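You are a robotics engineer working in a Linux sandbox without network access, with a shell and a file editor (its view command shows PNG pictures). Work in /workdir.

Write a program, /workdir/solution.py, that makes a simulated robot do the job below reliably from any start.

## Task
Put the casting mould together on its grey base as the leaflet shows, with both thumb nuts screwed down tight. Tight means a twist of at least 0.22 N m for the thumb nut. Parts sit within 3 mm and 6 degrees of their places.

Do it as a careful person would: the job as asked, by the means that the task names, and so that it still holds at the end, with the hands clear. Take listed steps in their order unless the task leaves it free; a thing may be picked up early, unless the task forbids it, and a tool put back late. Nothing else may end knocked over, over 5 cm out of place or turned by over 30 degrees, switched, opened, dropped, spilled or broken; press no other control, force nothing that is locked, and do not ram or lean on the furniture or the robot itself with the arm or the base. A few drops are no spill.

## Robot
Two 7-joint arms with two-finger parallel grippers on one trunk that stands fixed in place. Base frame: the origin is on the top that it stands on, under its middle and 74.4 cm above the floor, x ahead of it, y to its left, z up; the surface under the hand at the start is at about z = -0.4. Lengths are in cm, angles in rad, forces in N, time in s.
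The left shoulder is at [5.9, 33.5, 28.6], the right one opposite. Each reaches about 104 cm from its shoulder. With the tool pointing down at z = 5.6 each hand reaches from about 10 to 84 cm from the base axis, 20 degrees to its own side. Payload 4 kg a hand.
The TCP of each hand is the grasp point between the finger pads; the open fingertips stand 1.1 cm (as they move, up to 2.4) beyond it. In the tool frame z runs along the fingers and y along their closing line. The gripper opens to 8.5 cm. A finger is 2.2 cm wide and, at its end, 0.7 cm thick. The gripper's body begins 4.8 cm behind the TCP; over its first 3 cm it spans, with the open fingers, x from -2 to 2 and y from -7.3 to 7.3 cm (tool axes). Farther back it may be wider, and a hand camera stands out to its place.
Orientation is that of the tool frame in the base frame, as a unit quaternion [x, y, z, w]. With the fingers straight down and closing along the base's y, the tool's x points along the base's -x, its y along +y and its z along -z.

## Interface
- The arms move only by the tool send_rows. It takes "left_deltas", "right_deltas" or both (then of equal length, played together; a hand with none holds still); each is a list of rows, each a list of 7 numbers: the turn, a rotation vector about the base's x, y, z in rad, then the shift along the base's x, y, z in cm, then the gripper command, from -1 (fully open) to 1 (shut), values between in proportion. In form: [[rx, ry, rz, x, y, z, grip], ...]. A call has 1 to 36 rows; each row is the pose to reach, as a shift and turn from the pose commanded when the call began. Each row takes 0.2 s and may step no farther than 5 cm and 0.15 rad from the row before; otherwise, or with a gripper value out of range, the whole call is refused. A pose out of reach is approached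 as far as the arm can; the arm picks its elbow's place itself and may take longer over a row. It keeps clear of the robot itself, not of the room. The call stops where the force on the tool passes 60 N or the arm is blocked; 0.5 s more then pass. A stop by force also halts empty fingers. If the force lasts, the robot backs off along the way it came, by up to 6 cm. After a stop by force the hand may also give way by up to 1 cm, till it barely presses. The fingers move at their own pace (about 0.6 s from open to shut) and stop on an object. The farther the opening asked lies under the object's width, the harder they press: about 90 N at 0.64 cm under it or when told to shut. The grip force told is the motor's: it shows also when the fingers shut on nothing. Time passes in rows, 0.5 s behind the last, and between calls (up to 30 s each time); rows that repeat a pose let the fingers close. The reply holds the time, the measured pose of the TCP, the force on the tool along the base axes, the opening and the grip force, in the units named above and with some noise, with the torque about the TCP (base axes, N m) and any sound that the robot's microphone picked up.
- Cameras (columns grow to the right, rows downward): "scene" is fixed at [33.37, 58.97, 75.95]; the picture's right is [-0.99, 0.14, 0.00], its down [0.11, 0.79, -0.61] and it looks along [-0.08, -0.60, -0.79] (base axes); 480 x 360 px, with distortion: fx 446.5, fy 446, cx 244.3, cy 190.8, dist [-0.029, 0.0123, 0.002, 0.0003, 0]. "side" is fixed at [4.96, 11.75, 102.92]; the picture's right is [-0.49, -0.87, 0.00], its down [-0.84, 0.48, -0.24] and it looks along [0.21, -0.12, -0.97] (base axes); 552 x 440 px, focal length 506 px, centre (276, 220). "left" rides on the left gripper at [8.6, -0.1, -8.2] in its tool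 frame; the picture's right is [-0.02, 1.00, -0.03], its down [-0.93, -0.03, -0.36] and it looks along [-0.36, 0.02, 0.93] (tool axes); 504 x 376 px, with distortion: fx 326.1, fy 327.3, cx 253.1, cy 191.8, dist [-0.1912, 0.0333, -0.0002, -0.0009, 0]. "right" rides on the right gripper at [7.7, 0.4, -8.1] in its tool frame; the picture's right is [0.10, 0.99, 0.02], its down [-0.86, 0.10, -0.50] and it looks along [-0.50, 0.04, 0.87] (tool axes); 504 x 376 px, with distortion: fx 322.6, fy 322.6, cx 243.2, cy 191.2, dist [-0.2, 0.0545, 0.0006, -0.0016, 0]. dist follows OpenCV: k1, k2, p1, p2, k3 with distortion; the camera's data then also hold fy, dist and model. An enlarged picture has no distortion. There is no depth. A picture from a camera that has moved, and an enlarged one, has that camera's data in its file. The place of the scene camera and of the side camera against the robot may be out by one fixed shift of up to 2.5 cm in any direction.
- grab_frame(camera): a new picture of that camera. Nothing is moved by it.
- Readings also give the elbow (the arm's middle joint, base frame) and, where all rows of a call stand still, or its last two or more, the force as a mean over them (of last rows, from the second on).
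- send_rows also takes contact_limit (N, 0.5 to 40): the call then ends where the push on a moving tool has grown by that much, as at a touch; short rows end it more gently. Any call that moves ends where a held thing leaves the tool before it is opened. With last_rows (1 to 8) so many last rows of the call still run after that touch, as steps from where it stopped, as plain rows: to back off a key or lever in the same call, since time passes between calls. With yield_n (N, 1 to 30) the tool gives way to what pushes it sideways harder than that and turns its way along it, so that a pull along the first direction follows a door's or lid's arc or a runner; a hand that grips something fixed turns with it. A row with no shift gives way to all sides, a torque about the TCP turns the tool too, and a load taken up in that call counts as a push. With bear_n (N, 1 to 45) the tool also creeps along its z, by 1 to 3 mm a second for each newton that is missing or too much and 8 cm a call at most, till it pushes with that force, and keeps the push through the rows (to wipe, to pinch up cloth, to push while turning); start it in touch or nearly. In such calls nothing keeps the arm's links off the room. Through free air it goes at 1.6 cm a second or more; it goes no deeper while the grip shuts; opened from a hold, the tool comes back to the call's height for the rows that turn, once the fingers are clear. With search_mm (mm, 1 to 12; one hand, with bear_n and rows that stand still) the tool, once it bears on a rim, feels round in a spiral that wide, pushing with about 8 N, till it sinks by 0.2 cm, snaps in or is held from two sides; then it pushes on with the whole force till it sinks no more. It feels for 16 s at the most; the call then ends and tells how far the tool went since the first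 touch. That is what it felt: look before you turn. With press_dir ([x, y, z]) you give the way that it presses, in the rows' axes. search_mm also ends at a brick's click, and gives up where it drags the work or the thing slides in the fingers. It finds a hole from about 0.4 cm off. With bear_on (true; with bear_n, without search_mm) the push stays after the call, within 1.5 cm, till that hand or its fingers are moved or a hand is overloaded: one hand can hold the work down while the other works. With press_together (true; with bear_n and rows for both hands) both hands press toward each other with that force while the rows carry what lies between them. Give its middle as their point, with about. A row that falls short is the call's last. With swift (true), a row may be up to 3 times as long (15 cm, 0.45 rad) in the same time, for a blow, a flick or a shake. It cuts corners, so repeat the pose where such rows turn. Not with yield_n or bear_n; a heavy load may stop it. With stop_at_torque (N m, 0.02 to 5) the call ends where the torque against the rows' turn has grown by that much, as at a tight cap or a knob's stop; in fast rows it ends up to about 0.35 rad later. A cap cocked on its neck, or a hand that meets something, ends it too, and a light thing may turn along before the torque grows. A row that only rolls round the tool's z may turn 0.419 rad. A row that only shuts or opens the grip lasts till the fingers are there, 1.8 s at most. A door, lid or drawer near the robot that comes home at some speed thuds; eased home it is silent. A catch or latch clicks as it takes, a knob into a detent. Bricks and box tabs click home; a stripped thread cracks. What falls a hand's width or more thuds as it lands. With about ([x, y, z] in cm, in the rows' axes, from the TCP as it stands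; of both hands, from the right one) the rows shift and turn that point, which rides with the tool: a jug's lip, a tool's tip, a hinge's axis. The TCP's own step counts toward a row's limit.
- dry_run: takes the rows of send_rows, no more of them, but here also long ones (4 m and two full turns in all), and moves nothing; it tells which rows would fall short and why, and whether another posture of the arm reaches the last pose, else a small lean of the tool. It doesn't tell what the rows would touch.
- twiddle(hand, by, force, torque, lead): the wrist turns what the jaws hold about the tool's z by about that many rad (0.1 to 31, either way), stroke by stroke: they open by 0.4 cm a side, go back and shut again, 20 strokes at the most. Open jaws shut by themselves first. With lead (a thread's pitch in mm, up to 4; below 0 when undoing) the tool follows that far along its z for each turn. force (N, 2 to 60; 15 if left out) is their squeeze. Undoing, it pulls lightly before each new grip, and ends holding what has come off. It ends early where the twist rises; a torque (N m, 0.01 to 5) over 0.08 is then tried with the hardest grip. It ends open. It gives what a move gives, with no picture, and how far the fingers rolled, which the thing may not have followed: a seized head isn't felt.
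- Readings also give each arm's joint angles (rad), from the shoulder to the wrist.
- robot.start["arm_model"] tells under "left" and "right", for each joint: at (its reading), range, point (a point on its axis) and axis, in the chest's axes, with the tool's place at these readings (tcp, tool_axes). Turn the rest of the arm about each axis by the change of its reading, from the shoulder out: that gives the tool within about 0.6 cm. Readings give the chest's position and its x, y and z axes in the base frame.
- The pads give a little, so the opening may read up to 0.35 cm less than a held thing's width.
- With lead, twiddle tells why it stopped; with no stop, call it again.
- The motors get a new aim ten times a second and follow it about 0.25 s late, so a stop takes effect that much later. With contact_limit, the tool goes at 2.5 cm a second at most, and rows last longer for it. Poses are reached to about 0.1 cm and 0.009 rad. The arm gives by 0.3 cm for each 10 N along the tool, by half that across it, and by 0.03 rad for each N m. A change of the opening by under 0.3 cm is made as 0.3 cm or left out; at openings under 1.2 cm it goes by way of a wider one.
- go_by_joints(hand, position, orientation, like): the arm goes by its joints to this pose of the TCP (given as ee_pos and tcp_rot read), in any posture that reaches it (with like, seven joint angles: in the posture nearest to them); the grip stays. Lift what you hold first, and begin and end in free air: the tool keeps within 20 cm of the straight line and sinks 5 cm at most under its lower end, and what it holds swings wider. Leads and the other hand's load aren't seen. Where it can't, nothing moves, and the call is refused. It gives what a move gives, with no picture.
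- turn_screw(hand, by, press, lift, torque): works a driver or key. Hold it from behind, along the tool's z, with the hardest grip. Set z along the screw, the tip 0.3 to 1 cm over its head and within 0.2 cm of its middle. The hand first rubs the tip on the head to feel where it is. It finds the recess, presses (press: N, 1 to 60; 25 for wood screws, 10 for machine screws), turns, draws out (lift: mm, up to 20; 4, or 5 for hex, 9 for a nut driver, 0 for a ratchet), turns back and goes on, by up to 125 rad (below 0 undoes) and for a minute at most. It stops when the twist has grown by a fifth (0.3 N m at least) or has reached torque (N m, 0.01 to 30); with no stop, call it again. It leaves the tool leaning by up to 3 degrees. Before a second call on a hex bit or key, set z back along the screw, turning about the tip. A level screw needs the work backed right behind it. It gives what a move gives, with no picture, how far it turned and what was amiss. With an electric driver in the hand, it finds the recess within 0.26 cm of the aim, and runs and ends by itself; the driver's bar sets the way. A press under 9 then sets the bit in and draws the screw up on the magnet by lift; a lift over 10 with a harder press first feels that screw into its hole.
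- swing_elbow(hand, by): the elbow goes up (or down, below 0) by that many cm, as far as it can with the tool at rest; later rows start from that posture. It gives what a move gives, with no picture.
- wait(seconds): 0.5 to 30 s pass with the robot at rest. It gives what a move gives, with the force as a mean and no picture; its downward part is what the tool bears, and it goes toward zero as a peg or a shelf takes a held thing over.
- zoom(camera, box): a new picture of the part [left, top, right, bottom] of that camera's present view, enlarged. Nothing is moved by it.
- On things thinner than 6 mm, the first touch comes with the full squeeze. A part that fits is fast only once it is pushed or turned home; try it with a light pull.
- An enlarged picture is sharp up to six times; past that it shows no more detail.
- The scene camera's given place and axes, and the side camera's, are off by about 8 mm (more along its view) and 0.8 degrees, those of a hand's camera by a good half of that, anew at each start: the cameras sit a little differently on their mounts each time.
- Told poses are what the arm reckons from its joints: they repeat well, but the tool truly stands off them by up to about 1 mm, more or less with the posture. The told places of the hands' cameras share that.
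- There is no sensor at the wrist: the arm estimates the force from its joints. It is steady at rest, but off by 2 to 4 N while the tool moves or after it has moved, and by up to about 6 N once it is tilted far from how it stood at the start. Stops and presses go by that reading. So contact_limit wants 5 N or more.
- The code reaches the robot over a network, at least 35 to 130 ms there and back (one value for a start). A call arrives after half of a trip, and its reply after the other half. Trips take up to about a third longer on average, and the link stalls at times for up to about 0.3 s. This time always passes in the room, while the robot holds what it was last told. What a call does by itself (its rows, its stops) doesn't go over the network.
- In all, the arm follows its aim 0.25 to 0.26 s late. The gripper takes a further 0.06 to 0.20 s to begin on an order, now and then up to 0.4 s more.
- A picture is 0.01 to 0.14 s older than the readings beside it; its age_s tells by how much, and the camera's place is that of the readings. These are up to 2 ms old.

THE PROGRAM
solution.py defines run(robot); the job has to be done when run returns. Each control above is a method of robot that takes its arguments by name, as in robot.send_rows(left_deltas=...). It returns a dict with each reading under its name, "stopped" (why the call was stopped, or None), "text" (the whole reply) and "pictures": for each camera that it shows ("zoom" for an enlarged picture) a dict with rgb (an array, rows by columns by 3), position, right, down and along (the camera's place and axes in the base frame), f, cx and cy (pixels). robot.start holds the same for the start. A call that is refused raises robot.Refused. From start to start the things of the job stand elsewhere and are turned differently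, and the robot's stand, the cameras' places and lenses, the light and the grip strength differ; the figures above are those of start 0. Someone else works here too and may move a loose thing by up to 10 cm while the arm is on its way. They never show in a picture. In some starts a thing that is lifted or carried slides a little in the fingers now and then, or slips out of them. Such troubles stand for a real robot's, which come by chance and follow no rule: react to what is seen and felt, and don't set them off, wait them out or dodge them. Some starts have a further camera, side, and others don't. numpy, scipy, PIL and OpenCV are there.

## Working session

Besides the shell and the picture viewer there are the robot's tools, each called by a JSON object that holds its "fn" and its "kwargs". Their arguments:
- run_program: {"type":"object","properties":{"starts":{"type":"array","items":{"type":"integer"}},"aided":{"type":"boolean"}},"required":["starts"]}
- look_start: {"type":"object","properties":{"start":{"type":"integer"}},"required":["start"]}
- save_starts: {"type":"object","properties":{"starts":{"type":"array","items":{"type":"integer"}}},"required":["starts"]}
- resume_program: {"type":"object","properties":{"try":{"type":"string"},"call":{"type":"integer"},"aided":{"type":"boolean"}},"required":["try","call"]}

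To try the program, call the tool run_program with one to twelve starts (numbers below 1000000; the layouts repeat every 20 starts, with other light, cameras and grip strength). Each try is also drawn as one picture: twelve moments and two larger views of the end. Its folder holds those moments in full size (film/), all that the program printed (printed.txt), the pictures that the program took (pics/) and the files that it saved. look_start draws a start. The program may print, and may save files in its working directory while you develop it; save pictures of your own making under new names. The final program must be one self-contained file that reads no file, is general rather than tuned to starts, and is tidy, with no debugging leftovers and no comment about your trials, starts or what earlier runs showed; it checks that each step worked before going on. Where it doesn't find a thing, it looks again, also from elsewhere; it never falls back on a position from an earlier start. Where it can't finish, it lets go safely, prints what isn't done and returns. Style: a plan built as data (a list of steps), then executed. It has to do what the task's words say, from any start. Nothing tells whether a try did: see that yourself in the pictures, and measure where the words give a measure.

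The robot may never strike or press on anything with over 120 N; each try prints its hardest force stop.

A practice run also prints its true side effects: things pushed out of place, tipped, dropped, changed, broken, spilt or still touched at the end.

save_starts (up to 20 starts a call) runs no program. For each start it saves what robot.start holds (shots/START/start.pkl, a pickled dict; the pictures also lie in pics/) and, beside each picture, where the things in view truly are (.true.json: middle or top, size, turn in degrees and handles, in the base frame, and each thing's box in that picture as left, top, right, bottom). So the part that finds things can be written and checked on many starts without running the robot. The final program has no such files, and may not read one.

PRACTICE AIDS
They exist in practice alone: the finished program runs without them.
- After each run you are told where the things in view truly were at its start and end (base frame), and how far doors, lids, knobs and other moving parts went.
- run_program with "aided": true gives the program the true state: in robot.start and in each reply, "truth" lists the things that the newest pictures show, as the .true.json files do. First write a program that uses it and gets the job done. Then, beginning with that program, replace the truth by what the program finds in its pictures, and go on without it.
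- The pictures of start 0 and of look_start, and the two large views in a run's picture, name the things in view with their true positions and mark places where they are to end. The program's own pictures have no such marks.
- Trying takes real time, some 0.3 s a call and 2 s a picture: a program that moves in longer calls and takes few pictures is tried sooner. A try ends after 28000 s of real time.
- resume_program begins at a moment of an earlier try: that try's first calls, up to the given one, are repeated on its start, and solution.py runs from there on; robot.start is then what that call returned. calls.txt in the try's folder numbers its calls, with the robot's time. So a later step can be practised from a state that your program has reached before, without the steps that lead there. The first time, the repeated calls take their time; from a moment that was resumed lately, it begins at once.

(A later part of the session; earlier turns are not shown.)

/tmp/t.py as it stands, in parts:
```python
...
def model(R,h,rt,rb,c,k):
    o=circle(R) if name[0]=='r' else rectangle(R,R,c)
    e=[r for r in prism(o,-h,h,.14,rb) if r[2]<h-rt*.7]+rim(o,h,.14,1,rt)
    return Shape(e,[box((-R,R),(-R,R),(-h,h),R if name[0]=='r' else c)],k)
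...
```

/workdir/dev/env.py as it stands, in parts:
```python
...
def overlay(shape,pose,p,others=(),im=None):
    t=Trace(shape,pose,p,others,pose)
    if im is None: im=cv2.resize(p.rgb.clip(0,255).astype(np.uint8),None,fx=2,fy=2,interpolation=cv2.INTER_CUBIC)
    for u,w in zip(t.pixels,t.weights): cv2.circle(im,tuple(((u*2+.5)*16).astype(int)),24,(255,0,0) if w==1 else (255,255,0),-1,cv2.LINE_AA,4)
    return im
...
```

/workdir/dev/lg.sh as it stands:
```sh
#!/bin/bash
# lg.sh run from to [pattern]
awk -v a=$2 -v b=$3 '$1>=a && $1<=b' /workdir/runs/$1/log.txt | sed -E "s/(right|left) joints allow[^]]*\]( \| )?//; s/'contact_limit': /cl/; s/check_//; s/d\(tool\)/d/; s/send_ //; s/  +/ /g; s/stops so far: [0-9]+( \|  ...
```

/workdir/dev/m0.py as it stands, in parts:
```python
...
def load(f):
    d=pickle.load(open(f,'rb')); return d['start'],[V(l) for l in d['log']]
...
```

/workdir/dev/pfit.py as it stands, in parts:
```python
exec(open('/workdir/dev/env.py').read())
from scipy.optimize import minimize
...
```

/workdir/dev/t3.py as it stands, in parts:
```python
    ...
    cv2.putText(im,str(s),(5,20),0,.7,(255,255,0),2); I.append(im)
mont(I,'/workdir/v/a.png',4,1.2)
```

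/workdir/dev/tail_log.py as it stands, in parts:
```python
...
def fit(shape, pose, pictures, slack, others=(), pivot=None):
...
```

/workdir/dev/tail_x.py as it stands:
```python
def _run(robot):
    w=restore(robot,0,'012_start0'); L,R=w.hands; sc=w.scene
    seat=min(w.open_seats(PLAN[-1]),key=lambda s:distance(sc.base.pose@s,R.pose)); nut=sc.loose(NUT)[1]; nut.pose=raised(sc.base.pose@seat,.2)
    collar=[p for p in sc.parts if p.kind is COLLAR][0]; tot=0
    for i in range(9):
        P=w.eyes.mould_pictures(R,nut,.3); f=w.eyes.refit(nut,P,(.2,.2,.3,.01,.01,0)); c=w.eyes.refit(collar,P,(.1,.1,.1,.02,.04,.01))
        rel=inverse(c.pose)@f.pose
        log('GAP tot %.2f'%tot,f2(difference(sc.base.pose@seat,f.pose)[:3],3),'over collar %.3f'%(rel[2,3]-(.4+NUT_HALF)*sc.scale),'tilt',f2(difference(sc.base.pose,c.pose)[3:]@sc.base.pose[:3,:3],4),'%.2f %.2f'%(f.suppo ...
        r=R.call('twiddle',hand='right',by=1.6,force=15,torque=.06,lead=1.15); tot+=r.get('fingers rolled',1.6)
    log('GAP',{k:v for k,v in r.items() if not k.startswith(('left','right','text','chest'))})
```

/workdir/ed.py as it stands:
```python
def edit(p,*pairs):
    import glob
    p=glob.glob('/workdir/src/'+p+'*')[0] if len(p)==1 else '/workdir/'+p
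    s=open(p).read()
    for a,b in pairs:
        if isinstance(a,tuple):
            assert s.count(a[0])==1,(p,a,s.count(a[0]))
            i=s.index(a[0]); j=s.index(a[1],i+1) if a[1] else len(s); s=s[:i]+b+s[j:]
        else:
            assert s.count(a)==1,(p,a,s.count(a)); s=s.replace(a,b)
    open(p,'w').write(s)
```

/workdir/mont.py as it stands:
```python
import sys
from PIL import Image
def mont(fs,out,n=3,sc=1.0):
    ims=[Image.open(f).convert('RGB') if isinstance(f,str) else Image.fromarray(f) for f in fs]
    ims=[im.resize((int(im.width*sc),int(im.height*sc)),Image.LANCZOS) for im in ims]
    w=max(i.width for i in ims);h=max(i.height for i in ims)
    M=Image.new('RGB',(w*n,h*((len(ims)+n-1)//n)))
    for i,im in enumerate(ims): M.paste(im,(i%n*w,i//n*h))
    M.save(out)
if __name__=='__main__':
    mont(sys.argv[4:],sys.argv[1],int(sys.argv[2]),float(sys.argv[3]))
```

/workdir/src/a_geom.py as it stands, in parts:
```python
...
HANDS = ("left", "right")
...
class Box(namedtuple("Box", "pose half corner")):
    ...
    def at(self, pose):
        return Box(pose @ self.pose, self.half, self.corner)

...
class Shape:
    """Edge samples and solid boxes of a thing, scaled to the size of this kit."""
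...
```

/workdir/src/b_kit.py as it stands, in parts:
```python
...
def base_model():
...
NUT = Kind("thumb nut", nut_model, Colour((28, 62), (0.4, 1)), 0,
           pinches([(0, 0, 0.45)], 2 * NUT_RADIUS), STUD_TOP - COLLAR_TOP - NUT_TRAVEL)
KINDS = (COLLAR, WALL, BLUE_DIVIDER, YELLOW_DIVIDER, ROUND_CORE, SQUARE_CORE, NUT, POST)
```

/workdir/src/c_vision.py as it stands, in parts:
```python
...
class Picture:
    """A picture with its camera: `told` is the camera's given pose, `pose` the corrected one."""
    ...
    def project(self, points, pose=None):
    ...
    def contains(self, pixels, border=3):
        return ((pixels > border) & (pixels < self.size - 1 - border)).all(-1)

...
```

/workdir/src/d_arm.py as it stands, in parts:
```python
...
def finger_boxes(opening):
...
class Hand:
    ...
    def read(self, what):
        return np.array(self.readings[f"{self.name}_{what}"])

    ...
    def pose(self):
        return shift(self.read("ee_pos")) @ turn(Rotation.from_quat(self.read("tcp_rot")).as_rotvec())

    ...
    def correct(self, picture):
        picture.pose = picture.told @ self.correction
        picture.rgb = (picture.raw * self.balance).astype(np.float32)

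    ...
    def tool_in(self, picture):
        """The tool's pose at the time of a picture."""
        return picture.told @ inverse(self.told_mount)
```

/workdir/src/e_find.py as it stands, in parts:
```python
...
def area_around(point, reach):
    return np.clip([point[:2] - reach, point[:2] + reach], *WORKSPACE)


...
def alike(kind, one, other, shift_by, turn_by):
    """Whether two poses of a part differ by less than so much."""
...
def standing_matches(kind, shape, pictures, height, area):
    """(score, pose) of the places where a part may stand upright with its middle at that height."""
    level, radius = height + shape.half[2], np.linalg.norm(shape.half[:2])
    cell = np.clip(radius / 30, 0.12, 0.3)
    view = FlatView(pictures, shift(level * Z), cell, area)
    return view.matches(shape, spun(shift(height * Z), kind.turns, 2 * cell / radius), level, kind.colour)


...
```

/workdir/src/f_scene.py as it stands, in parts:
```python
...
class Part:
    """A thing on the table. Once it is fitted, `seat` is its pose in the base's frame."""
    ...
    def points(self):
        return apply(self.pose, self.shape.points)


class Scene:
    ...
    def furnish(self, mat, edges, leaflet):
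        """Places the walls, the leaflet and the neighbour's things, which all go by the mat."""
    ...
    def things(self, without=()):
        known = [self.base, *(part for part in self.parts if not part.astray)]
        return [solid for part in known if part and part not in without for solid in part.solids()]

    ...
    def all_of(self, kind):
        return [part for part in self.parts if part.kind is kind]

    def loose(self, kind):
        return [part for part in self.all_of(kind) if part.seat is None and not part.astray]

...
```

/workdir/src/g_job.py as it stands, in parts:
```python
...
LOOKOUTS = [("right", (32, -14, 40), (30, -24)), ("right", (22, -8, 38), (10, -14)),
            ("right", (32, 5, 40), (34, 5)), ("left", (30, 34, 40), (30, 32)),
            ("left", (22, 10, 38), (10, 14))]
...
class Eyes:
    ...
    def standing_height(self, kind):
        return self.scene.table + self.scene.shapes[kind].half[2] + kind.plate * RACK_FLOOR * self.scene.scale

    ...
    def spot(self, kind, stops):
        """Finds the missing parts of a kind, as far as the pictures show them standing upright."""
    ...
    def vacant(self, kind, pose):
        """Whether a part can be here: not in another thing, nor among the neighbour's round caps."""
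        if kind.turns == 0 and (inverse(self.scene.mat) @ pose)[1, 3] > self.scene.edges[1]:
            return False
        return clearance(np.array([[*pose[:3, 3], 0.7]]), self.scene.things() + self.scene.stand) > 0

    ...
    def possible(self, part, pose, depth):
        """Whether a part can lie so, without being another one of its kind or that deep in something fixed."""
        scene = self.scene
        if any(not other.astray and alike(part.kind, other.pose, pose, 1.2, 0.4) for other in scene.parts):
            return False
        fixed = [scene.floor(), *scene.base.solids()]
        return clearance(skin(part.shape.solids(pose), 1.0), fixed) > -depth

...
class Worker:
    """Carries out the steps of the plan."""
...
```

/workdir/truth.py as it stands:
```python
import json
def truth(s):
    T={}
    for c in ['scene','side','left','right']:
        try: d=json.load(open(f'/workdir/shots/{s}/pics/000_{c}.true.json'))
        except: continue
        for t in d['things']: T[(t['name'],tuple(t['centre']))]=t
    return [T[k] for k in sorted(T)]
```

{"fn": "run_program", "kwargs": {"starts": [0,1,2,3,4,6]}}

```text
start 0: the program ran to its end; ended at 216 s after 131 calls; force stops 0; side effects: none; picture: runs/017_start0/film.png
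truly, at the start (base frame, cm): mould base middle [29.0, 7.9, 3.9], turned -84.0 degrees; round core middle [43.8, -4.0, 0.7], turned 135.0 degrees; corner post middle [24.9, -46.3, 2.5], turned 35.0 degrees; square core middle [31.2, -39.7, 0.7], turned -107.0 degrees; corner post middle [44.0, -13.3, 2.5], turned 122.0 degrees; square core middle [35.8, -6.3, 0.7], turned 2.0 degrees; corner post middle [19.6, -43.9, 2.5], turned 98.0 degrees; round core middle [45.4, 10.4, 0.7], turned 158.0 degrees; corner post middle [14.2, -0.3, 2.5], turned 147.0 degrees; mould wall middle [23.6, 32.0, 2.7], turned 75.0 degrees; mould wall middle [26.8, 31.1, 2.7], turned 75.0 degrees; mould wall middle [30.0, 30.3, 2.7], turned 75.0 degrees; mould wall middle [33.2, 29.4, 2.7], turned 75.0 degrees; blue divider middle [39.7, 27.6, 2.7], turned 75.0 degrees; yellow divider middle [36.4, 28.5, 2.7], turned 75.0 degrees; pouring collar middle [22.2, -21.3, 0.1], turned -76.0 degrees
truly, at the end (base frame, cm): mould base middle [29.0, 7.9, 3.9], turned -84.0 degrees; round core middle [43.8, -4.0, 0.7], turned 135.0 degrees; corner post middle [24.9, -46.3, 2.5], turned 35.0 degrees; square core middle [31.5, 11.0, 2.7], turned -84.0 degrees; corner post middle [44.0, -13.3, 2.5], turned 122.0 degrees; square core middle [26.5, 4.8, 2.7], turned 6.0 degrees; corner post middle [19.6, -43.9, 2.5], turned 98.0 degrees; round core middle [45.4, 10.4, 0.7], turned 158.0 degrees; corner post middle [14.2, -0.3, 2.5], turned 147.0 degrees; mould wall middle [23.6, 32.0, 2.7], turned 75.0 degrees; mould wall middle [26.8, 31.1, 2.7], turned 75.0 degrees; mould wall middle [30.0, 30.3, 2.7], turned 75.0 degrees; mould wall middle [33.2, 29.4, 2.7], turned 75.0 degrees; blue divider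 middle [39.7, 27.6, 2.7], turned 75.0 degrees; yellow divider middle [36.4, 28.5, 2.7], turned 75.0 degrees; pouring collar middle [22.2, -21.3, 0.1], turned -76.0 degrees
EXC              ~~~~~~~^~~~~~~~~~~~~~~~~~~~~~~~~~~~~~~~
TypeError: can't multiply sequence by non-int of type 'numpy.bool'

start 1: the program ran to its end; ended at 209 s after 127 calls; force stops 0; side effects: none; picture: runs/017_start1/film.png
truly, at the start (base frame, cm): mould base middle [26.6, 18.4, 3.8], turned -80.0 degrees; round core middle [38.1, 29.9, 0.4], turned 108.0 degrees; corner post middle [51.7, -14.4, 2.3], turned -165.0 degrees; square core middle [37.8, -7.9, 0.4], turned -88.0 degrees; corner post middle [47.2, -16.2, 2.3], turned 98.0 degrees; square core middle [1.9, 19.7, 0.4], turned -95.0 degrees; corner post middle [12.9, -24.1, 2.3], turned 38.0 degrees; round core middle [42.9, -0.4, 0.4], turned 67.0 degrees; corner post middle [32.6, -24.7, 2.3], turned -78.0 degrees; mould wall middle [16.6, 40.3, 2.5], turned 99.0 degrees; mould wall middle [20.2, 40.8, 2.5], turned 99.0 degrees; mould wall middle [23.7, 41.4, 2.5], turned 99.0 degrees; mould wall middle [27.2, 42.0, 2.5], turned 99.0 degrees; blue divider middle [30.7, 42.6, 2.5], turned 99.0 degrees; yellow divider middle [34.2, 43.2, 2.5], turned 99.0 degrees; pouring collar middle [19.3, -10.2, -0.2], turned -77.0 degrees
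truly, at the end (base frame, cm): mould base middle [26.6, 18.4, 3.8], turned -80.0 degrees; round core middle [38.1, 29.9, 0.4], turned 108.0 degrees; corner post middle [51.7, -14.4, 2.3], turned -165.0 degrees; square core middle [24.2, 15.0, 2.5], turned -80.0 degrees; corner post middle [47.2, -16.2, 2.3], turned 98.0 degrees; square core middle [29.1, 22.0, 2.5], turned -170.0 degrees; corner post middle [12.9, -24.1, 2.3], turned 38.0 degrees; round core middle [42.9, -0.4, 0.4], turned 67.0 degrees; corner post middle [32.6, -24.7, 2.3], turned -78.0 degrees; mould wall middle [16.6, 40.3, 2.5], turned 99.0 degrees; mould wall middle [20.2, 40.8, 2.5], turned 99.0 degrees; mould wall middle [23.7, 41.4, 2.5], turned 99.0 degrees; mould wall middle [27.2, 42.0, 2.5], turned 99.0 degrees; blue divider middle [30.7, 42.6, 2.5], turned 99.0 degrees; yellow divider middle [34.2, 43.2, 2.5], turned 99.0 degrees; pouring collar middle [19.3, -10.2, -0.2], turned -77.0 degrees
EXC              ~~~~~~~^~~~~~~~~~~~~~~~~~~~~~~~~~~~~~~~
TypeError: can't multiply sequence by non-int of type 'numpy.bool'

start 2: the program ran to its end; ended at 205 s after 124 calls; force stops 0; side effects: none; picture: runs/017_start2/film.png
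truly, at the start (base frame, cm): mould base middle [29.1, 8.0, 3.5], turned -82.0 degrees; round core middle [1.8, -12.5, 0.2], turned 4.0 degrees; corner post middle [13.7, -11.1, 2.1], turned 96.0 degrees; square core middle [41.1, 20.4, 0.2], turned 101.0 degrees; corner post middle [27.7, -40.5, 2.1], turned 175.0 degrees; square core middle [41.8, 10.5, 0.2], turned 125.0 degrees; corner post middle [34.9, -25.7, 2.1], turned -51.0 degrees; round core middle [35.6, -12.7, 0.2], turned -51.0 degrees; corner post middle [37.7, -17.6, 2.1], turned -128.0 degrees; mould wall middle [19.9, 32.4, 2.3], turned 90.0 degrees; mould wall middle [23.3, 32.4, 2.3], turned 90.0 degrees; mould wall middle [26.8, 32.4, 2.3], turned 90.0 degrees; mould wall middle [30.3, 32.4, 2.3], turned 90.0 degrees; blue divider middle [37.3, 32.5, 2.3], turned -90.0 degrees; yellow divider middle [33.8, 32.5, 2.3], turned -90.0 degrees; pouring collar middle [24.4, -20.0, -0.4], turned -89.0 degrees
truly, at the end (base frame, cm): mould base middle [29.1, 8.0, 3.5], turned -82.0 degrees; round core middle [1.8, -12.5, 0.2], turned 4.0 degrees; corner post middle [13.7, -11.1, 2.1], turned 96.0 degrees; square core middle [31.7, 11.2, 2.3], turned 98.0 degrees; corner post middle [27.7, -40.5, 2.1], turned 175.0 degrees; square core middle [26.6, 4.6, 2.3], turned 97.0 degrees; corner post middle [34.9, -25.7, 2.1], turned -51.0 degrees; round core middle [35.6, -12.7, 0.2], turned -51.0 degrees; corner post middle [37.7, -17.6, 2.1], turned -128.0 degrees; mould wall middle [19.9, 32.4, 2.3], turned 90.0 degrees; mould wall middle [23.3, 32.4, 2.3], turned 90.0 degrees; mould wall middle [26.8, 32.4, 2.3], turned 90.0 degrees; mould wall middle [30.3, 32.4, 2.3], turned 90.0 degrees;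 blue divider middle [37.3, 32.5, 2.3], turned -90.0 degrees; yellow divider middle [33.8, 32.5, 2.3], turned -90.0 degrees; pouring collar middle [24.4, -20.0, -0.4], turned -89.0 degrees
EXC              ~~~~~~~^~~~~~~~~~~~~~~~~~~~~~~~~~~~~~~~
TypeError: can't multiply sequence by non-int of type 'numpy.bool'

start 3: the program ran to its end; ended at 198 s after 123 calls; force stops 0; side effects: none; picture: runs/017_start3/film.png
truly, at the start (base frame, cm): mould base middle [26.1, 20.8, 3.9], turned -84.0 degrees; round core middle [40.5, 30.5, 0.3], turned -89.0 degrees; corner post middle [13.4, -13.4, 2.4], turned 3.0 degrees; square core middle [41.7, -9.8, 0.3], turned 11.0 degrees; corner post middle [38.8, 8.3, 2.4], turned 55.0 degrees; square core middle [10.0, 15.5, 0.3], turned -65.0 degrees; corner post middle [47.2, 2.5, 2.4], turned -41.0 degrees; round core middle [42.2, 23.4, 0.3], turned -147.0 degrees; corner post middle [40.5, 0.9, 2.4], turned 80.0 degrees; mould wall middle [17.0, 42.1, 2.6], turned 104.0 degrees; mould wall middle [20.6, 42.9, 2.6], turned 104.0 degrees; mould wall middle [24.3, 43.8, 2.6], turned 104.0 degrees; mould wall middle [27.9, 44.7, 2.6], turned 104.0 degrees; blue divider middle [35.2, 46.5, 2.6], turned -76.0 degrees; yellow divider middle [31.6, 45.6, 2.6], turned -76.0 degrees; pouring collar middle [29.3, -6.3, -0.3], turned -80.0 degrees
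truly, at the end (base frame, cm): mould base middle [26.1, 20.8, 3.9], turned -84.0 degrees; round core middle [40.5, 30.5, 0.3], turned -89.0 degrees; corner post middle [13.4, -13.4, 2.4], turned 3.0 degrees; square core middle [28.9, 24.3, 2.6], turned 6.0 degrees; corner post middle [38.8, 8.3, 2.4], turned 55.0 degrees; square core middle [23.3, 17.3, 2.6], turned -84.0 degrees; corner post middle [47.2, 2.5, 2.4], turned -41.0 degrees; round core middle [42.2, 23.4, 0.3], turned -147.0 degrees; corner post middle [40.5, 0.9, 2.4], turned 80.0 degrees; mould wall middle [17.0, 42.1, 2.6], turned 104.0 degrees; mould wall middle [20.6, 42.9, 2.6], turned 104.0 degrees; mould wall middle [24.3, 43.8, 2.6], turned 104.0 degrees; mould wall middle [27.9, 44.7, 2.6], turned 104.0 degrees; blue divider middle [35.2, 46.5, 2.6], turned -76.0 degrees; yellow divider middle [31.6, 45.6, 2.6], turned -76.0 degrees; pouring collar middle [29.3, -6.3, -0.3], turned -80.0 degrees
EXC              ~~~~~~~^~~~~~~~~~~~~~~~~~~~~~~~~~~~~~~~
TypeError: can't multiply sequence by non-int of type 'numpy.bool'

start 4: the program ran to its end; ended at 218 s after 127 calls; force stops 0; side effects: none; picture: runs/017_start4/film.png
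truly, at the start (base frame, cm): mould base middle [26.7, 7.0, 4.3], turned -85.0 degrees; round core middle [6.9, 8.6, 0.6], turned -80.0 degrees; corner post middle [35.3, -34.3, 2.8], turned -56.0 degrees; square core middle [40.0, 12.1, 0.6], turned 106.0 degrees; corner post middle [48.3, -27.7, 2.8], turned 48.0 degrees; square core middle [40.9, 5.7, 0.6], turned -88.0 degrees; corner post middle [44.6, -10.3, 2.8], turned 173.0 degrees; round core middle [44.4, -18.4, 0.6], turned -72.0 degrees; corner post middle [15.5, -9.9, 2.8], turned -152.0 degrees; mould wall middle [17.1, 29.3, 3.0], turned 96.0 degrees; mould wall middle [20.9, 29.8, 3.0], turned 96.0 degrees; mould wall middle [24.8, 30.2, 3.0], turned 96.0 degrees; mould wall middle [28.6, 30.6, 3.0], turned 96.0 degrees; blue divider middle [36.2, 31.5, 3.0], turned -84.0 degrees; yellow divider middle [32.4, 31.0, 3.0], turned -84.0 degrees; pouring collar middle [29.1, -19.4, 0.0], turned -79.0 degrees
truly, at the end (base frame, cm): mould base middle [26.7, 7.0, 4.3], turned -85.0 degrees; round core middle [6.9, 8.6, 0.6], turned -80.0 degrees; corner post middle [35.3, -34.3, 2.8], turned -56.0 degrees; square core middle [29.7, 10.6, 3.0], turned 95.0 degrees; corner post middle [48.3, -27.7, 2.8], turned 48.0 degrees; square core middle [23.8, 3.5, 3.0], turned -84.0 degrees; corner post middle [44.6, -10.3, 2.8], turned 173.0 degrees; round core middle [44.4, -18.4, 0.6], turned -72.0 degrees; corner post middle [15.5, -9.9, 2.8], turned -152.0 degrees; mould wall middle [17.1, 29.3, 3.0], turned 96.0 degrees; mould wall middle [20.9, 29.8, 3.0], turned 96.0 degrees; mould wall middle [24.8, 30.2, 3.0], turned 96.0 degrees; mould wall middle [28.6, 30.6, 3.0], turned 96.0 degrees; blue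 divider middle [36.2, 31.5, 3.0], turned -84.0 degrees; yellow divider middle [32.4, 31.0, 3.0], turned -84.0 degrees; pouring collar middle [29.1, -19.4, 0.0], turned -79.0 degrees
EXC              ~~~~~~~^~~~~~~~~~~~~~~~~~~~~~~~~~~~~~~~
TypeError: can't multiply sequence by non-int of type 'numpy.bool'

start 6: the program ran to its end; ended at 205 s after 124 calls; force stops 0; side effects: none; picture: runs/017_start6/film.png
truly, at the start (base frame, cm): mould base middle [27.9, 15.5, 4.4], turned -83.0 degrees; round core middle [39.1, 22.7, 1.0], turned -29.0 degrees; corner post middle [15.0, 14.5, 3.0], turned 162.0 degrees; square core middle [36.1, -3.5, 1.0], turned -178.0 degrees; corner post middle [42.6, -23.8, 3.0], turned 80.0 degrees; square core middle [45.3, -16.8, 1.0], turned -8.0 degrees; corner post middle [19.0, -35.5, 3.0], turned 0.0 degrees; round core middle [42.6, 16.8, 1.0], turned -64.0 degrees; corner post middle [34.5, -33.9, 3.0], turned 47.0 degrees; mould wall middle [18.6, 43.2, 3.2], turned 81.0 degrees; mould wall middle [22.0, 42.6, 3.2], turned 81.0 degrees; mould wall middle [25.5, 42.1, 3.2], turned 81.0 degrees; mould wall middle [29.0, 41.5, 3.2], turned 81.0 degrees; blue divider middle [32.4, 40.9, 3.2], turned 81.0 degrees; yellow divider middle [35.9, 40.4, 3.2], turned 81.0 degrees; pouring collar middle [20.3, -9.0, 0.5], turned 11.0 degrees
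truly, at the end (base frame, cm): mould base middle [27.9, 15.5, 4.4], turned -83.0 degrees; round core middle [39.1, 22.7, 1.0], turned -29.0 degrees; corner post middle [15.0, 14.5, 3.0], turned 162.0 degrees; square core middle [25.3, 12.2, 3.2], turned -173.0 degrees; corner post middle [42.6, -23.8, 3.0], turned 80.0 degrees; square core middle [30.5, 18.8, 3.2], turned 7.0 degrees; corner post middle [19.0, -35.5, 3.0], turned 0.0 degrees; round core middle [42.6, 16.8, 1.0], turned -64.0 degrees; corner post middle [34.5, -33.9, 3.0], turned 47.0 degrees; mould wall middle [18.6, 43.2, 3.2], turned 81.0 degrees; mould wall middle [22.0, 42.6, 3.2], turned 81.0 degrees; mould wall middle [25.5, 42.1, 3.2], turned 81.0 degrees; mould wall middle [29.0, 41.5, 3.2], turned 81.0 degrees; blue divider middle [32.4, 40.9, 3.2], turned 81.0 degrees; yellow divider middle [35.9, 40.4, 3.2], turned 81.0 degrees; pouring collar middle [20.3, -9.0, 0.5], turned 11.0 degrees
EXC              ~~~~~~~^~~~~~~~~~~~~~~~~~~~~~~~~~~~~~~~
TypeError: can't multiply sequence by non-int of type 'numpy.bool'
```

```bash
cd /workdir && for s in 0 1 2 3 4 6; do echo == $s; grep -E "SETBACK|SPOT round|check_loose core" runs/017_start$s/log.txt | cut -c1-160; done; dev/lg.sh 017_start0 120 140; tail -12 runs/017_start0/log.txt
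```

```text
== 0
53 87 SPOT round core [] k 1.1540 table -0.37 cpu 1.0
58 120 SPOT round core [] k 1.1540 table -0.37 cpu 0.1
63 124 SPOT round core [] k 1.1540 table -0.37 cpu 0.2
69 133 SPOT round core [] k 1.1540 table -0.37 cpu 0.2
74 135 SPOT round core [] k 1.1540 table -0.37 cpu 0.2
76 138 fit check_loose core 0.99/1.00 d -6,-0,1 -0,0,4
79 141 fit check_loose core 0.95/1.00 d -2,6,-1 -0,0,-0
105 179 fit check_loose core 0.94/1.00 d 16,9,-0 -0,-0,-3
108 182 fit check_loose core 0.99/1.00 d -0,1,1 -0,-0,-0
== 1
52 86 SPOT round core [] k 1.2319 table -0.75 cpu 0.9
57 119 SPOT round core [] k 1.2319 table -0.75 cpu 0.1
62 124 SPOT round core [] k 1.2319 table -0.75 cpu 0.2
67 127 SPOT round core [] k 1.2319 table -0.75 cpu 0.2
72 130 SPOT round core [] k 1.2319 table -0.75 cpu 0.2
75 138 fit check_loose core 0.96/1.00 d 5,-1,1 -0,0,-1
78 141 fit check_loose core 0.95/1.00 d 0,0,0 -0,0,3
100 170 fit check_loose core 0.99/1.00 d 3,6,0 -0,-0,5
103 173 fit check_loose core 0.98/1.00 d 1,-1,-0 -0,-0,0
== 2
52 84 SPOT round core [] k 1.1994 table -0.87 cpu 0.9
57 118 SPOT round core [] k 1.1994 table -0.87 cpu 0.1
62 122 SPOT round core [] k 1.1994 table -0.87 cpu 0.2
68 130 SPOT round core [] k 1.1994 table -0.87 cpu 0.2
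73 132 SPOT round core [] k 1.1994 table -0.87 cpu 0.1
75 137 fit check_loose core 0.96/1.00 d -14,-6,1 0,-0,8
78 140 fit check_loose core 0.98/1.00 d 1,-2,0 -0,0,-1
100 170 fit check_loose core 0.97/1.00 d -6,-2,1 -0,0,-9
103 173 fit check_loose core 0.99/1.00 d -3,-2,3 0,0,0
== 3
52 84 SPOT round core [] k 1.2951 table -0.83 cpu 1.0
57 119 SPOT round core [] k 1.2951 table -0.83 cpu 0.1
62 122 SPOT round core [] k 1.2951 table -0.83 cpu 0.1
67 126 SPOT round core [] k 1.2951 table -0.83 cpu 0.1
72 127 SPOT round core [] k 1.2951 table -0.83 cpu 0.2
74 130 fit check_loose core 0.96/1.00 d -4,-14,0 0,-0,-7
77 133 fit check_loose core 0.89/1.00 d -3,9,-2 -0,-0,3
98 164 fit check_loose core 0.98/1.00 d -2,1,-0 -0,-0,-4
101 167 fit check_loose core 0.94/1.00 d 1,1,-0 0,0,-1
== 4
53 86 SPOT round core [] k 1.3231 table -0.50 cpu 0.9
58 119 SPOT round core [] k 1.3231 table -0.50 cpu 0.1
63 123 SPOT round core [] k 1.3231 table -0.50 cpu 0.2
69 131 SPOT round core [] k 1.3231 table -0.50 cpu 0.2
74 133 SPOT round core [] k 1.3231 table -0.50 cpu 0.2
77 139 fit check_loose core 0.96/1.00 d 5,-12,-2 -0,-0,2
80 142 fit check_loose core 0.95/1.00 d 1,1,0 -0,0,0
102 186 fit check_loose core 0.94/1.00 d 2,-2,0 0,-0,-7
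105 188 fit check_loose core 0.96/1.00 d 2,0,3 0,-0,0
== 6
52 88 SPOT round core [] k 1.2068 table 0.00 cpu 0.9
57 121 SPOT round core [] k 1.2068 table 0.00 cpu 0.1
62 126 SPOT round core [] k 1.2068 table 0.00 cpu 0.2
68 136 SPOT round core [] k 1.2068 table 0.00 cpu 0.2
73 138 SPOT round core [] k 1.2068 table 0.00 cpu 0.2
75 141 fit check_loose core 0.89/1.00 d 1,1,-2 -0,-0,-1
78 144 fit check_loose core 0.84/1.00 d 2,1,-1 -0,0,0
99 172 fit check_loose core 0.87/1.00 d -4,-2,-1 -0,-0,-3
102 175 fit check_loose core 0.86/1.00 d -1,2,-3 0,0,-3
120 202 fit r M 0.91/0.44 d 0,-3,6 1,-1,-1
121 202 fit l M 0.96/0.56 d 4,0,-16 0,2,-2
121 202 fit held core 0.99/0.69 d -2,3,-4 3,-1,2
122 204 R 2x -0.01,0.00,-0.57 -> 32.04,11.01,6.04 F -0,-2,-1 w 3.33 g 88 
123 207 R 12x 0.01,0.02,-1.79 {cl8} -> 32.08,11.07,4.56 F -2,-1,4 w 3.33 g 87 T -0.05,-0.12,0.01 
123 207 SINK 3,2,28 F -2,-1,4
124 208 R 1x 0.00,0.00,0.00 -> 32.08,11.07,4.55 F -2,0,-0 w 4.32 g 0 
125 210 R 4x 0.01,0.01,3.08 -> 32.07,11.07,7.40 F 1,-0,-2 w 4.32 g 0 
126 210 fit r M 0.74/0.61 d 3,1,1 0,0,0
127 210 fit l M 0.85/0.62 d 1,2,-16 0,1,-2
127 210 fit seated core 0.95/0.80 d -5,-2,-2 -3,-14,-1
128 211 R 4x 0.75,0.10,6.54 -> 32.89,11.15,13.90 F 1,-0,-0 w 4.32 g 0 
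129 213 R 1x 0.00,0.00,0.00 -> 32.82,11.17,13.98 F 1,-0,-1 w 8.52 g 0 
130 216 R go_by -> 30.38,6.75,25.88 F -0,0,-2 w 8.52 g 0 q 1.09,0.18,0.01,1.91,0.14,0.67,-0.65 dq 0.01 
131 216 Traceback (most recent call last):
131 216 END cpu 62
            ~~~~~~~~~~^^^^^^^^^^^^^^^^^^^^^^
  File "solution.py", line 2115, in _leads2
    return _leads(self, part, pic, place)
  File "solution.py", line 2090, in new
    t = time.process_time(); r = old(self, *a, **k); log(text(self, r, *a), 'cpu %.1f' % (time.process_time() - t)); return r
                                 ~~~^^^^^^^^^^^^^^^
  File "solution.py", line 1647, in leads
    guesses += [pose] * self.possible(part, pose, 2.5)
               ~~~~~~~^~~~~~~~~~~~~~~~~~~~~~~~~~~~~~~~
TypeError: can't multiply sequence by non-int of type 'numpy.bool'

131 216 END cpu 62
```

```bash
cd /workdir && cat dev/env.py dev/mock.py; ls runs/017_start0 | head -30; ls runs/017_start0/pics | head; head -30 runs/017_start0/calls.txt | cut -c1-150
```

```text
import os
os.environ['OMP_NUM_THREADS']=os.environ['OPENBLAS_NUM_THREADS']='1'
import sys,glob,pickle,time; sys.path.insert(0,'/workdir')
for _f in sorted(glob.glob('/workdir/src/*.py')): exec(compile(open(_f).read(),_f,'exec'))
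from truth import truth
from mont import mont
np.set_printoptions(suppress=True,linewidth=160,precision=3)
def overlay(shape,pose,p,others=(),im=None):
    t=Trace(shape,pose,p,others,pose)
    if im is None: im=cv2.resize(p.rgb.clip(0,255).astype(np.uint8),None,fx=2,fy=2,interpolation=cv2.INTER_CUBIC)
    for u,w in zip(t.pixels,t.weights): cv2.circle(im,tuple(((u*2+.5)*16).astype(int)),24,(255,0,0) if w==1 else (255,255,0),-1,cv2.LINE_AA,4)
    return im
def wire(im,p,b,col=(255,0,0),k=2):
    o=rectangle(b.half[0],b.half[1],b.corner); o=np.r_[o,o[:1]]
    L=[apply(b.pose,np.c_[o,np.full(len(o),z)]) for z in (-b.half[2],b.half[2])]
    segs=[(l[i],l[i+1]) for l in L for i in range(len(o)-1)]+[(L[0][i],L[1][i]) for i in range(0,len(o),1 if not b.corner else 3)]
    for a,c in segs:
        P=np.linspace(a,c,12); P=P[((P-p.eye)@p.pose[:3,2])>2]
        if len(P)>1: cv2.polylines(im,[np.clip(p.project(P)*k+.5*(k-1),-9999,9999).astype(np.int32)],False,col,1,cv2.LINE_AA)
    return im
def load7(s):
    CAL=pickle.load(open('/workdir/dev/cal2.pkl','rb'))
    D=pickle.load(open(f'/workdir/runs/007_start{s}/data.pkl','rb')); B,k,C,W=CAL[s]
    class R: start=pickle.load(open(f'/workdir/shots/{s}/start.pkl','rb'))
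    H={h:Hand(R,h,R.start) for h in HANDS}
    def mk(d,h):
        H[h].correction,H[h].balance=C[h],90/W[h]; p=Picture(d,H[h]); H[h].correct(p); p.fingers=[b.at(H[h].tool_in(p)) for b in finger_boxes(8.5)]; return p
    return B,k,H,[[mk(d,h) for d in L] for h,tag,L in D if tag=='survey'],R.start
from PIL import Image
def pic_of(run,f):
    p=Picture.__new__(Picture); p.raw=np.array(Image.open(sorted(glob.glob(f'/workdir/runs/{run}/pics/*_zoom.png'),key=lambda n:int(n.split('/')[-1].split('_')[0]))[f['z']]).convert('RGB')); p.rgb=(p.raw*f['balance']).astype(np.float32)
    p.pose,p.told,p.focal,p.centre,p.lens,p.size=f['cam'],f['told'],f['focal'],f['centre'],np.zeros(5),np.array(p.raw.shape[1::-1]); p.fingers=[Box(*b) for b in f['fingers']]; return p
"""Smoke test: runs the built solution.py on a kinematic stand-in with stubbed vision."""
import os,sys,pickle,time,shutil
os.environ['OMP_NUM_THREADS']=os.environ['OPENBLAS_NUM_THREADS']='1'
sys.path.insert(0,'/workdir'); from truth import truth
import numpy as np
from scipy.spatial.transform import Rotation as Ro
def main(s):
    d=f'/tmp/mock{s}'; shutil.rmtree(d,ignore_errors=True); os.makedirs(d); os.chdir(d)
    G={'__name__':'sol'}; sys.modules['sol']=type(sys)('sol'); exec(compile(open('/workdir/solution.py').read(),'solution.py','exec'),G); g=type('g',(),G)
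    class Robot:
        class Refused(Exception): pass
        def __init__(o):
            o.start=pickle.load(open(f'/workdir/shots/{s}/start.pkl','rb')); o.r={k:v for k,v in o.start.items() if k.startswith(('left','right'))}; o.t=0
            o.H={h:G['Hand'](o,h,o.r) for h in G['HANDS']}
        def put(o,h,P,like):
            q,c=o.H[h].chain.postures(P); i=np.abs(q-like).max(1).argmin()
            o.r.update({h+'_ee_pos':P[:3,3].copy(),h+'_tcp_rot':Ro.from_matrix(P[:3,:3]).as_quat(),h+'_joint angles':like if np.abs(q[i]-like).max()<.03 else q[i]})
        def rep(o,stopped=None,text=''): return dict(o.r,stopped=stopped,text=text,t=o.t)
        def go_by_joints(o,hand,position,orientation,like):
            o.t+=max(2,np.abs(o.H[hand].joints-like).max()/.6); o.put(hand,G['shift'](position)@G['turn'](Ro.from_quat(orientation).as_rotvec()),np.array(like)); return o.rep()
        def send_rows(o,left_deltas=None,right_deltas=None,**k):
            h='left' if left_deltas else 'right'; R=np.array(left_deltas or right_deltas); D=np.diff(np.r_[np.zeros((1,7)),R],axis=0); o.t+=.6+.2*len(R)
            assert len(R)<=36 and np.linalg.norm(D[:,3:6],axis=1).max()<=5 and np.linalg.norm(D[:,:3],axis=1).max()<=.42,R
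            P=G['moved'](o.H[h].pose,np.r_[R[-1,3:6],R[-1,:3]]); w=(1-R[-1,6])/2*8.5; old=o.r[h+'_width']; stop=None
            hand=[x for x in W[0].hands if x.name==h][0]
            if 'contact_limit' in k and hand.load and R[-1,5]<0: P[2,3]+=.3; stop='touch'
            if not hand.load or w>old: o.r[h+'_width']=max(w,WID[0]) if w<old and old<8 else w
            o.put(h,P,o.H[h].joints); return o.rep(stop)
        def zoom(o,camera,box):
            C=o.H[camera].pose@o.H[camera].told_mount
            return dict(pictures=dict(zoom=dict(rgb=np.zeros((376,504,3),np.uint8),position=C[:3,3],right=C[:3,0],down=C[:3,1],along=C[:3,2],f=330,cx=252,cy=188)),text='',stopped=None)
        def twiddle(o,hand,by,torque,**k):
            o.r[hand+'_width']=4.1; o.t+=by*4
            for n in W[0].scene.all_of(G['NUT']):
                if n.seat is not None and G['distance'](n.pose,o.H[hand].pose)<4: n.pose=G['raised'](n.pose,-min(by*.019,W[0].scene.gap_under(n)))
            return o.rep('the twist at the wrist rose to the torque asked for' if torque>.1 else None)
        def wait(o,**k): return o.rep()
    W=[];WID=[0]
    def survey(e):
        sc=e.scene; T=truth(s); b=[t for t in T if t['name']=='mould base'][0]; sh,tu,Z=G['shift'],G['turn'],G['Z']
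        k=sc.scale=b['size'][0]/18.52; sc.table=b['foot_top_z'][0]
        sc.base=G['Part'](None,G['Shape'](*G['base_model'](),k),sh(*b['centre'][:2],sc.table+1.8*k)@tu(np.radians(b['yaw'])*Z))
        sc.shapes={K:G['Shape'](*K.model(),k) for K in G['KINDS']}
        f=f'/workdir/dev/layouts/{s%20}.pkl'; L=pickle.load(open(f,'rb')) if os.path.exists(f) else None
        T=T+[dict(name='thumb nut',centre=c,yaw=0) for c in (L['nuts'] if L else [(10,10),(30,-38)])]
        for K in G['KINDS']:
            for t in T:
                if t['name']==K.name:
                    P=sh(*t['centre'][:2],sc.table+sc.shapes[K].half[2]+K.plate*G['RACK_FLOOR']*k)@tu(np.radians(t['yaw'])*Z); sc.parts.append(G['Part'](K,sc.shapes[K],P))
                    if K.plate: sc.slots.append(P)
        if L: sc.furnish(*L['mat'])
        else: sc.furnish(sh(max(p.pose[0,3] for p in sc.parts if p.pose[1,3]>-5)+3,0,sc.table),(min(-41,min(p.pose[1,3] for p in sc.parts)-3),max(p[1,3] for p in sc.slots)+6),(3,15))
        if os.environ.get('TWEAK'): exec(os.environ['TWEAK'],G,dict(sc=sc))
    G['Eyes'].survey=survey
    wi=G['Worker'].__init__
    def wi2(o,*a): wi(o,*a); W.append(o)
    G['Worker'].__init__=wi2
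    pk=G['Worker'].take
    def pk2(o,gr,*a): WID[0]=gr.width; return pk(o,gr,*a)
    G['Worker'].take=pk2
    G['roughly']=lambda shape,pose,*a,**k:pose
    G['closely']=lambda shape,pose,*a,**k:G['Fit'](pose,.9,.9)
    G['_overlay']=lambda *a:None
    t=time.time(); r=Robot(); G['run'](r)
    L=open('log.txt').read().split('\n') if os.path.exists('log.txt') else []
    print(s,'robot %.0fs cpu %.0fs'%(r.t,time.time()-t),'seated',len(W[0].scene.built())-1,' '.join((lambda w:w[2][0]+'NONE' if 'none' in w else w[2][0].strip('G')+w[w.index('cost')-1][0]+w[w.index('tilt')+1].replace('-0','0')+':'+w[w.index('cost')+1][:3])(l.split()) for l in L if 'GRASP' in l or 'SALV' in l or 'MEET' in l),flush=True)
for s in sys.argv[1:]: main(int(s))
calls.txt
film
film.png
fits.pkl
layout.pkl
leads_131.pkl
log.txt
o0076_001.jpg
o0079_002.jpg
o0086_003.jpg
o0087_004.jpg
o0087_005.jpg
o0087_006.jpg
o0089_007.jpg
o0090_008.jpg
o0090_009.jpg
o0090_010.jpg
o0094_011.jpg
o0095_012.jpg
o0095_013.jpg
o0095_014.jpg
o0100_015.jpg
o0101_016.jpg
o0101_017.jpg
o0101_018.jpg
o0105_019.jpg
o0108_020.jpg
o0117_021.jpg
o0118_022.jpg
o0118_023.jpg
000_left.json
000_left.png
000_right.json
000_right.png
000_scene.json
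000_scene.png
000_side.json
000_side.png
002_zoom.json
002_zoom.png
1 3.6 s go_by_joints
2 3.9 s zoom
3 3.9 s zoom
4 4.0 s zoom
5 4.1 s zoom
6 5.6 s go_by_joints
7 5.7 s zoom
8 5.7 s zoom
9 5.8 s zoom
10 5.9 s zoom
11 8.9 s go_by_joints
12 10.9 s go_by_joints
13 11.0 s zoom
14 11.1 s zoom
15 11.1 s zoom
16 11.2 s zoom
17 13.4 s go_by_joints
18 13.5 s zoom
19 13.5 s zoom
20 13.6 s zoom
21 13.7 s zoom
22 16.1 s go_by_joints
23 19.4 s go_by_joints
24 19.5 s zoom
25 19.6 s zoom
26 19.6 s zoom
27 19.7 s zoom
28 35.6 s go_by_joints
29 38.0 s go_by_joints
30 38.0 s zoom
```

```bash
cd /workdir && PYTHONPATH=. python3 - <<'E'
from ed import edit
edit('e',("np.abs(points[:, 2] - level) < 0.2","np.abs(points[:, 2] - level) < 0.5"))
edit('g',("""            if len(guesses) < 24 and not any(alike(kind, pose, other, 1.5, 0.3) for other in guesses):
                guesses += [pose] * self.possible(part, pose, 2.5)
""","""            fresh = len(guesses) < 24 and not any(alike(kind, pose, other, 1.5, 0.3) for other in guesses)
            if fresh and self.possible(part, pose, 2.5):
                guesses.append(pose)
"""))
E
cat runs/017_start0/pics/002_zoom.json; cat >> dev/env.py <<'E'
import json
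def zoom_files(run): return sorted(glob.glob(f'/workdir/runs/{run}/pics/*_zoom.png'),key=lambda n:int(n.split('/')[-1].split('_')[0]))
def worker_of(run,S):
    class R: start=pickle.load(open(f'/workdir/runs/{run}/start.pkl','rb'))
    w=Worker(R); sc=w.scene; sc.table,sc.scale,sc.slots=S['table'],S['scale'],list(S['slots']); sc.furnish(*S['mat'])
    sc.base=Part(None,Shape(*base_model(),sc.scale),S['base'],None,S['lost']); sc.shapes={kind:Shape(*kind.model(),sc.scale) for kind in KINDS}; K={k.name:k for k in KINDS}
    sc.parts=[Part(K[n],sc.shapes[K[n]],*rest) for n,*rest in S['parts']]
    for h,d in zip(w.hands,S['hands']):
        h.__dict__.update(d); h.load=sc.parts[d['load']-1] if d['load'] else None; h.readings.update(S['readings']); h.aim=h.pose
    return w
def snaps(run): return sorted(int(f.split('_')[-1][:-4]) for f in glob.glob(f'/workdir/runs/{run}/snap_*.pkl'))
def pk(run,name): return pickle.load(open(f'/workdir/runs/{run}/{name}.pkl','rb'))
def zoom_pic(run,z,hand):
    f=zoom_files(run)[z]; d=json.load(open(f[:-3]+'json')); d['rgb']=np.array(Image.open(f).convert('RGB'))
    p=Picture(d,hand); hand.correct(p); p.fingers=[b.at(hand.tool_in(p)) for b in finger_boxes(8.5)]; return p
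E
cat > dev/survey_test.py <<'E'
exec(open('/workdir/dev/env.py').read())
for run in sys.argv[1:]:
    w=worker_of(run,pk(run,'snap_%d'%snaps(run)[0])); sc=w.scene; sc.slots=[]
    for p in sc.parts: p.astray=True
    stops=[[zoom_pic(run,4*i+j,w.hands[HANDS.index(L[0])]) for j in range(4)] for i,L in enumerate(LOOKOUTS)]
    T=truth(int(run.split('start')[1])); out=[]
    for k in KINDS:
        w.eyes.spot(k,stops)
        errs=[min([np.hypot(*(np.array(t['centre'][:2])-p.pose[:2,3])) for t in T if t['name']==k.name]+[9.9]) for p in sc.loose(k)]
        out.append('%s %d/%d %.1f'%(k.name[:8],len(sc.loose(k)),len(sc.all_of(k)),max(errs+[0])))
    print(run,' | '.join(out))
E
python3 dev/survey_test.py 017_start{0,1,2,3,4,6}
```

```text
{"position": [31.99, -14.05, 40.06], "right": [0.4035, 0.8836, -0.2375], "down": [0.9138, -0.4025, 0.0547], "along": [-0.0472, -0.2391, -0.9698], "f": 517.6, "cx": 468.9, "cy": 368.8, "age_s": 0.13}017_start0 pouring  1/1 0.2 | mould wa 4/4 0.2 | blue div 1/1 0.2 | yellow d 1/1 0.2 | round co 2/2 0.3 | square c 2/2 0.2 | thumb nu 1/2 9.9 | corner p 4/4 0.3
017_start1 pouring  1/1 0.1 | mould wa 3/4 0.1 | blue div 1/1 0.0 | yellow d 1/1 0.0 | round co 2/2 0.1 | square c 2/2 0.1 | thumb nu 2/2 9.9 | corner p 4/4 0.0
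017_start2 pouring  1/1 0.1 | mould wa 4/4 0.3 | blue div 1/1 0.0 | yellow d 1/1 0.1 | round co 2/2 0.1 | square c 2/2 0.2 | thumb nu 2/2 9.9 | corner p 4/4 0.1
017_start3 pouring  1/1 0.1 | mould wa 4/4 0.2 | blue div 1/1 0.1 | yellow d 1/1 0.1 | round co 2/2 0.1 | square c 2/2 0.1 | thumb nu 2/2 9.9 | corner p 4/4 0.2
017_start4 pouring  1/1 0.2 | mould wa 4/4 0.1 | blue div 1/1 0.1 | yellow d 1/1 0.1 | round co 2/2 0.1 | square c 2/2 0.1 | thumb nu 2/2 9.9 | corner p 4/4 0.1
017_start6 pouring  1/1 0.0 | mould wa 3/4 0.1 | blue div 1/1 0.0 | yellow d 1/1 0.0 | round co 2/2 0.0 | square c 2/2 0.1 | thumb nu 1/2 9.9 | corner p 4/4 0.1
```

```bash
cd /workdir && for s in 0 1 6; do grep -E "SPOT (thumb|mould)" runs/017_start$s/log.txt | cut -c1-160; done; cat > dev/t.py <<'E'
exec(open('/workdir/dev/env.py').read())
ims=[]
for run in ('017_start0','017_start6'):
    w=worker_of(run,pk(run,'snap_%d'%snaps(run)[0])); sc=w.scene
    stops=[[zoom_pic(run,4*i+j,w.hands[HANDS.index(L[0])]) for j in range(4)] for i,L in enumerate(LOOKOUTS)]
    print(pickle.load(open('/workdir/dev/layouts/%s.pkl'%run[-1],'rb'))['nuts'])
    for p in sc.all_of(NUT): p.astray=True
    shape=sc.shapes[NUT]
    for i,pictures in enumerate(stops):
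        M=standing_matches(NUT,shape,pictures,w.eyes.standing_height(NUT),area_around(pictures[0].eye,38))
        for score,pose in [m for m in M if w.eyes.vacant(NUT,m[1])][:6]:
            r=fit(shape,pose,pictures,(0.25,0.25,0.1,0,0,.1),sc.things()+sc.stand); print(run,i,'%.2f'%score,r.pose[:3,3],'%.2f %.2f'%r[1:3])
            for p in pictures:
                u=p.project(r.pose[None,:3,3])[0]
                if p.contains(u,20) and r.support>.5:
                    im=overlay(shape,r.pose,p); x,y=(2*u).astype(int); ims.append(cv2.resize(im[y-40:y+40,x-40:x+40],None,fx=3,fy=3)); break
Image.fromarray(np.hstack(ims[:6])).save('/workdir/v/a.png')
E
python3 dev/t.py
```

```text
53 87 SPOT mould wall ['33.3,29.5,2.6', '26.9,31.3,2.7', '23.7,32.1,2.7', '30.1,30.4,2.6'] k 1.1540 table -0.37 cpu 8.7
53 87 SPOT thumb nut ['9.8,18.9,0.4'] k 1.1540 table -0.37 cpu 1.4
58 120 SPOT thumb nut ['9.8,18.9,0.4'] k 1.1540 table -0.37 cpu 0.1
63 124 SPOT thumb nut ['9.8,18.9,0.4'] k 1.1540 table -0.37 cpu 0.2
69 133 SPOT thumb nut ['9.8,18.9,0.4'] k 1.1540 table -0.37 cpu 0.3
74 135 SPOT thumb nut ['9.8,18.9,0.4', '38.9,-21.6,0.3'] k 1.1540 table -0.37 cpu 0.3
52 86 SPOT mould wall ['23.7,41.5,2.5', '27.2,42.0,2.5', '16.6,40.3,2.5'] k 1.2319 table -0.75 cpu 8.0
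52 86 SPOT thumb nut ['39.0,14.4,0.0', '30.4,-1.5,0.0'] k 1.2319 table -0.75 cpu 1.6
57 119 SPOT mould wall ['23.7,41.5,2.5', '27.2,42.0,2.5', '16.6,40.3,2.5', '20.1,40.9,2.5'] k 1.2319 table -0.75 cpu 1.3
52 88 SPOT mould wall ['22.1,42.6,3.2', '25.5,42.1,3.2', '29.0,41.5,3.2'] k 1.2068 table 0.00 cpu 8.8
52 88 SPOT thumb nut ['43.4,1.2,0.8'] k 1.2068 table 0.00 cpu 1.2
57 121 SPOT mould wall ['22.1,42.6,3.2', '25.5,42.1,3.2', '29.0,41.5,3.2', '18.6,43.1,3.2'] k 1.2068 table 0.00 cpu 1.6
57 121 SPOT thumb nut ['43.4,1.2,0.8'] k 1.2068 table 0.00 cpu 0.1
62 126 SPOT thumb nut ['43.4,1.2,0.8'] k 1.2068 table 0.00 cpu 0.2
68 136 SPOT thumb nut ['43.4,1.2,0.8', '39.0,-18.4,0.7'] k 1.2068 table 0.00 cpu 0.3
[array([ 9.534, 19.058]), array([ 39.136, -21.712])]
017_start0 0 0.52 [ 38.993 -21.566   0.333] 0.77 1.00
017_start0 1 0.49 [ 9.504 18.902  0.392] 0.94 1.00
017_start0 2 0.27 [10.211 18.509  0.416] 0.43 0.76
017_start0 3 0.52 [ 9.794 18.909  0.367] 0.98 1.00
017_start0 4 0.55 [ 9.698 18.958  0.359] 0.92 1.00
[array([43.459,  1.035]), array([ 39.211, -18.495])]
017_start6 0 0.51 [ 39.069 -18.418   0.753] 0.77 1.00
017_start6 2 0.55 [43.306  1.115  0.763] 0.92 1.00
017_start6 3 0.52 [43.371  1.179  0.79 ] 0.98 1.00
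```

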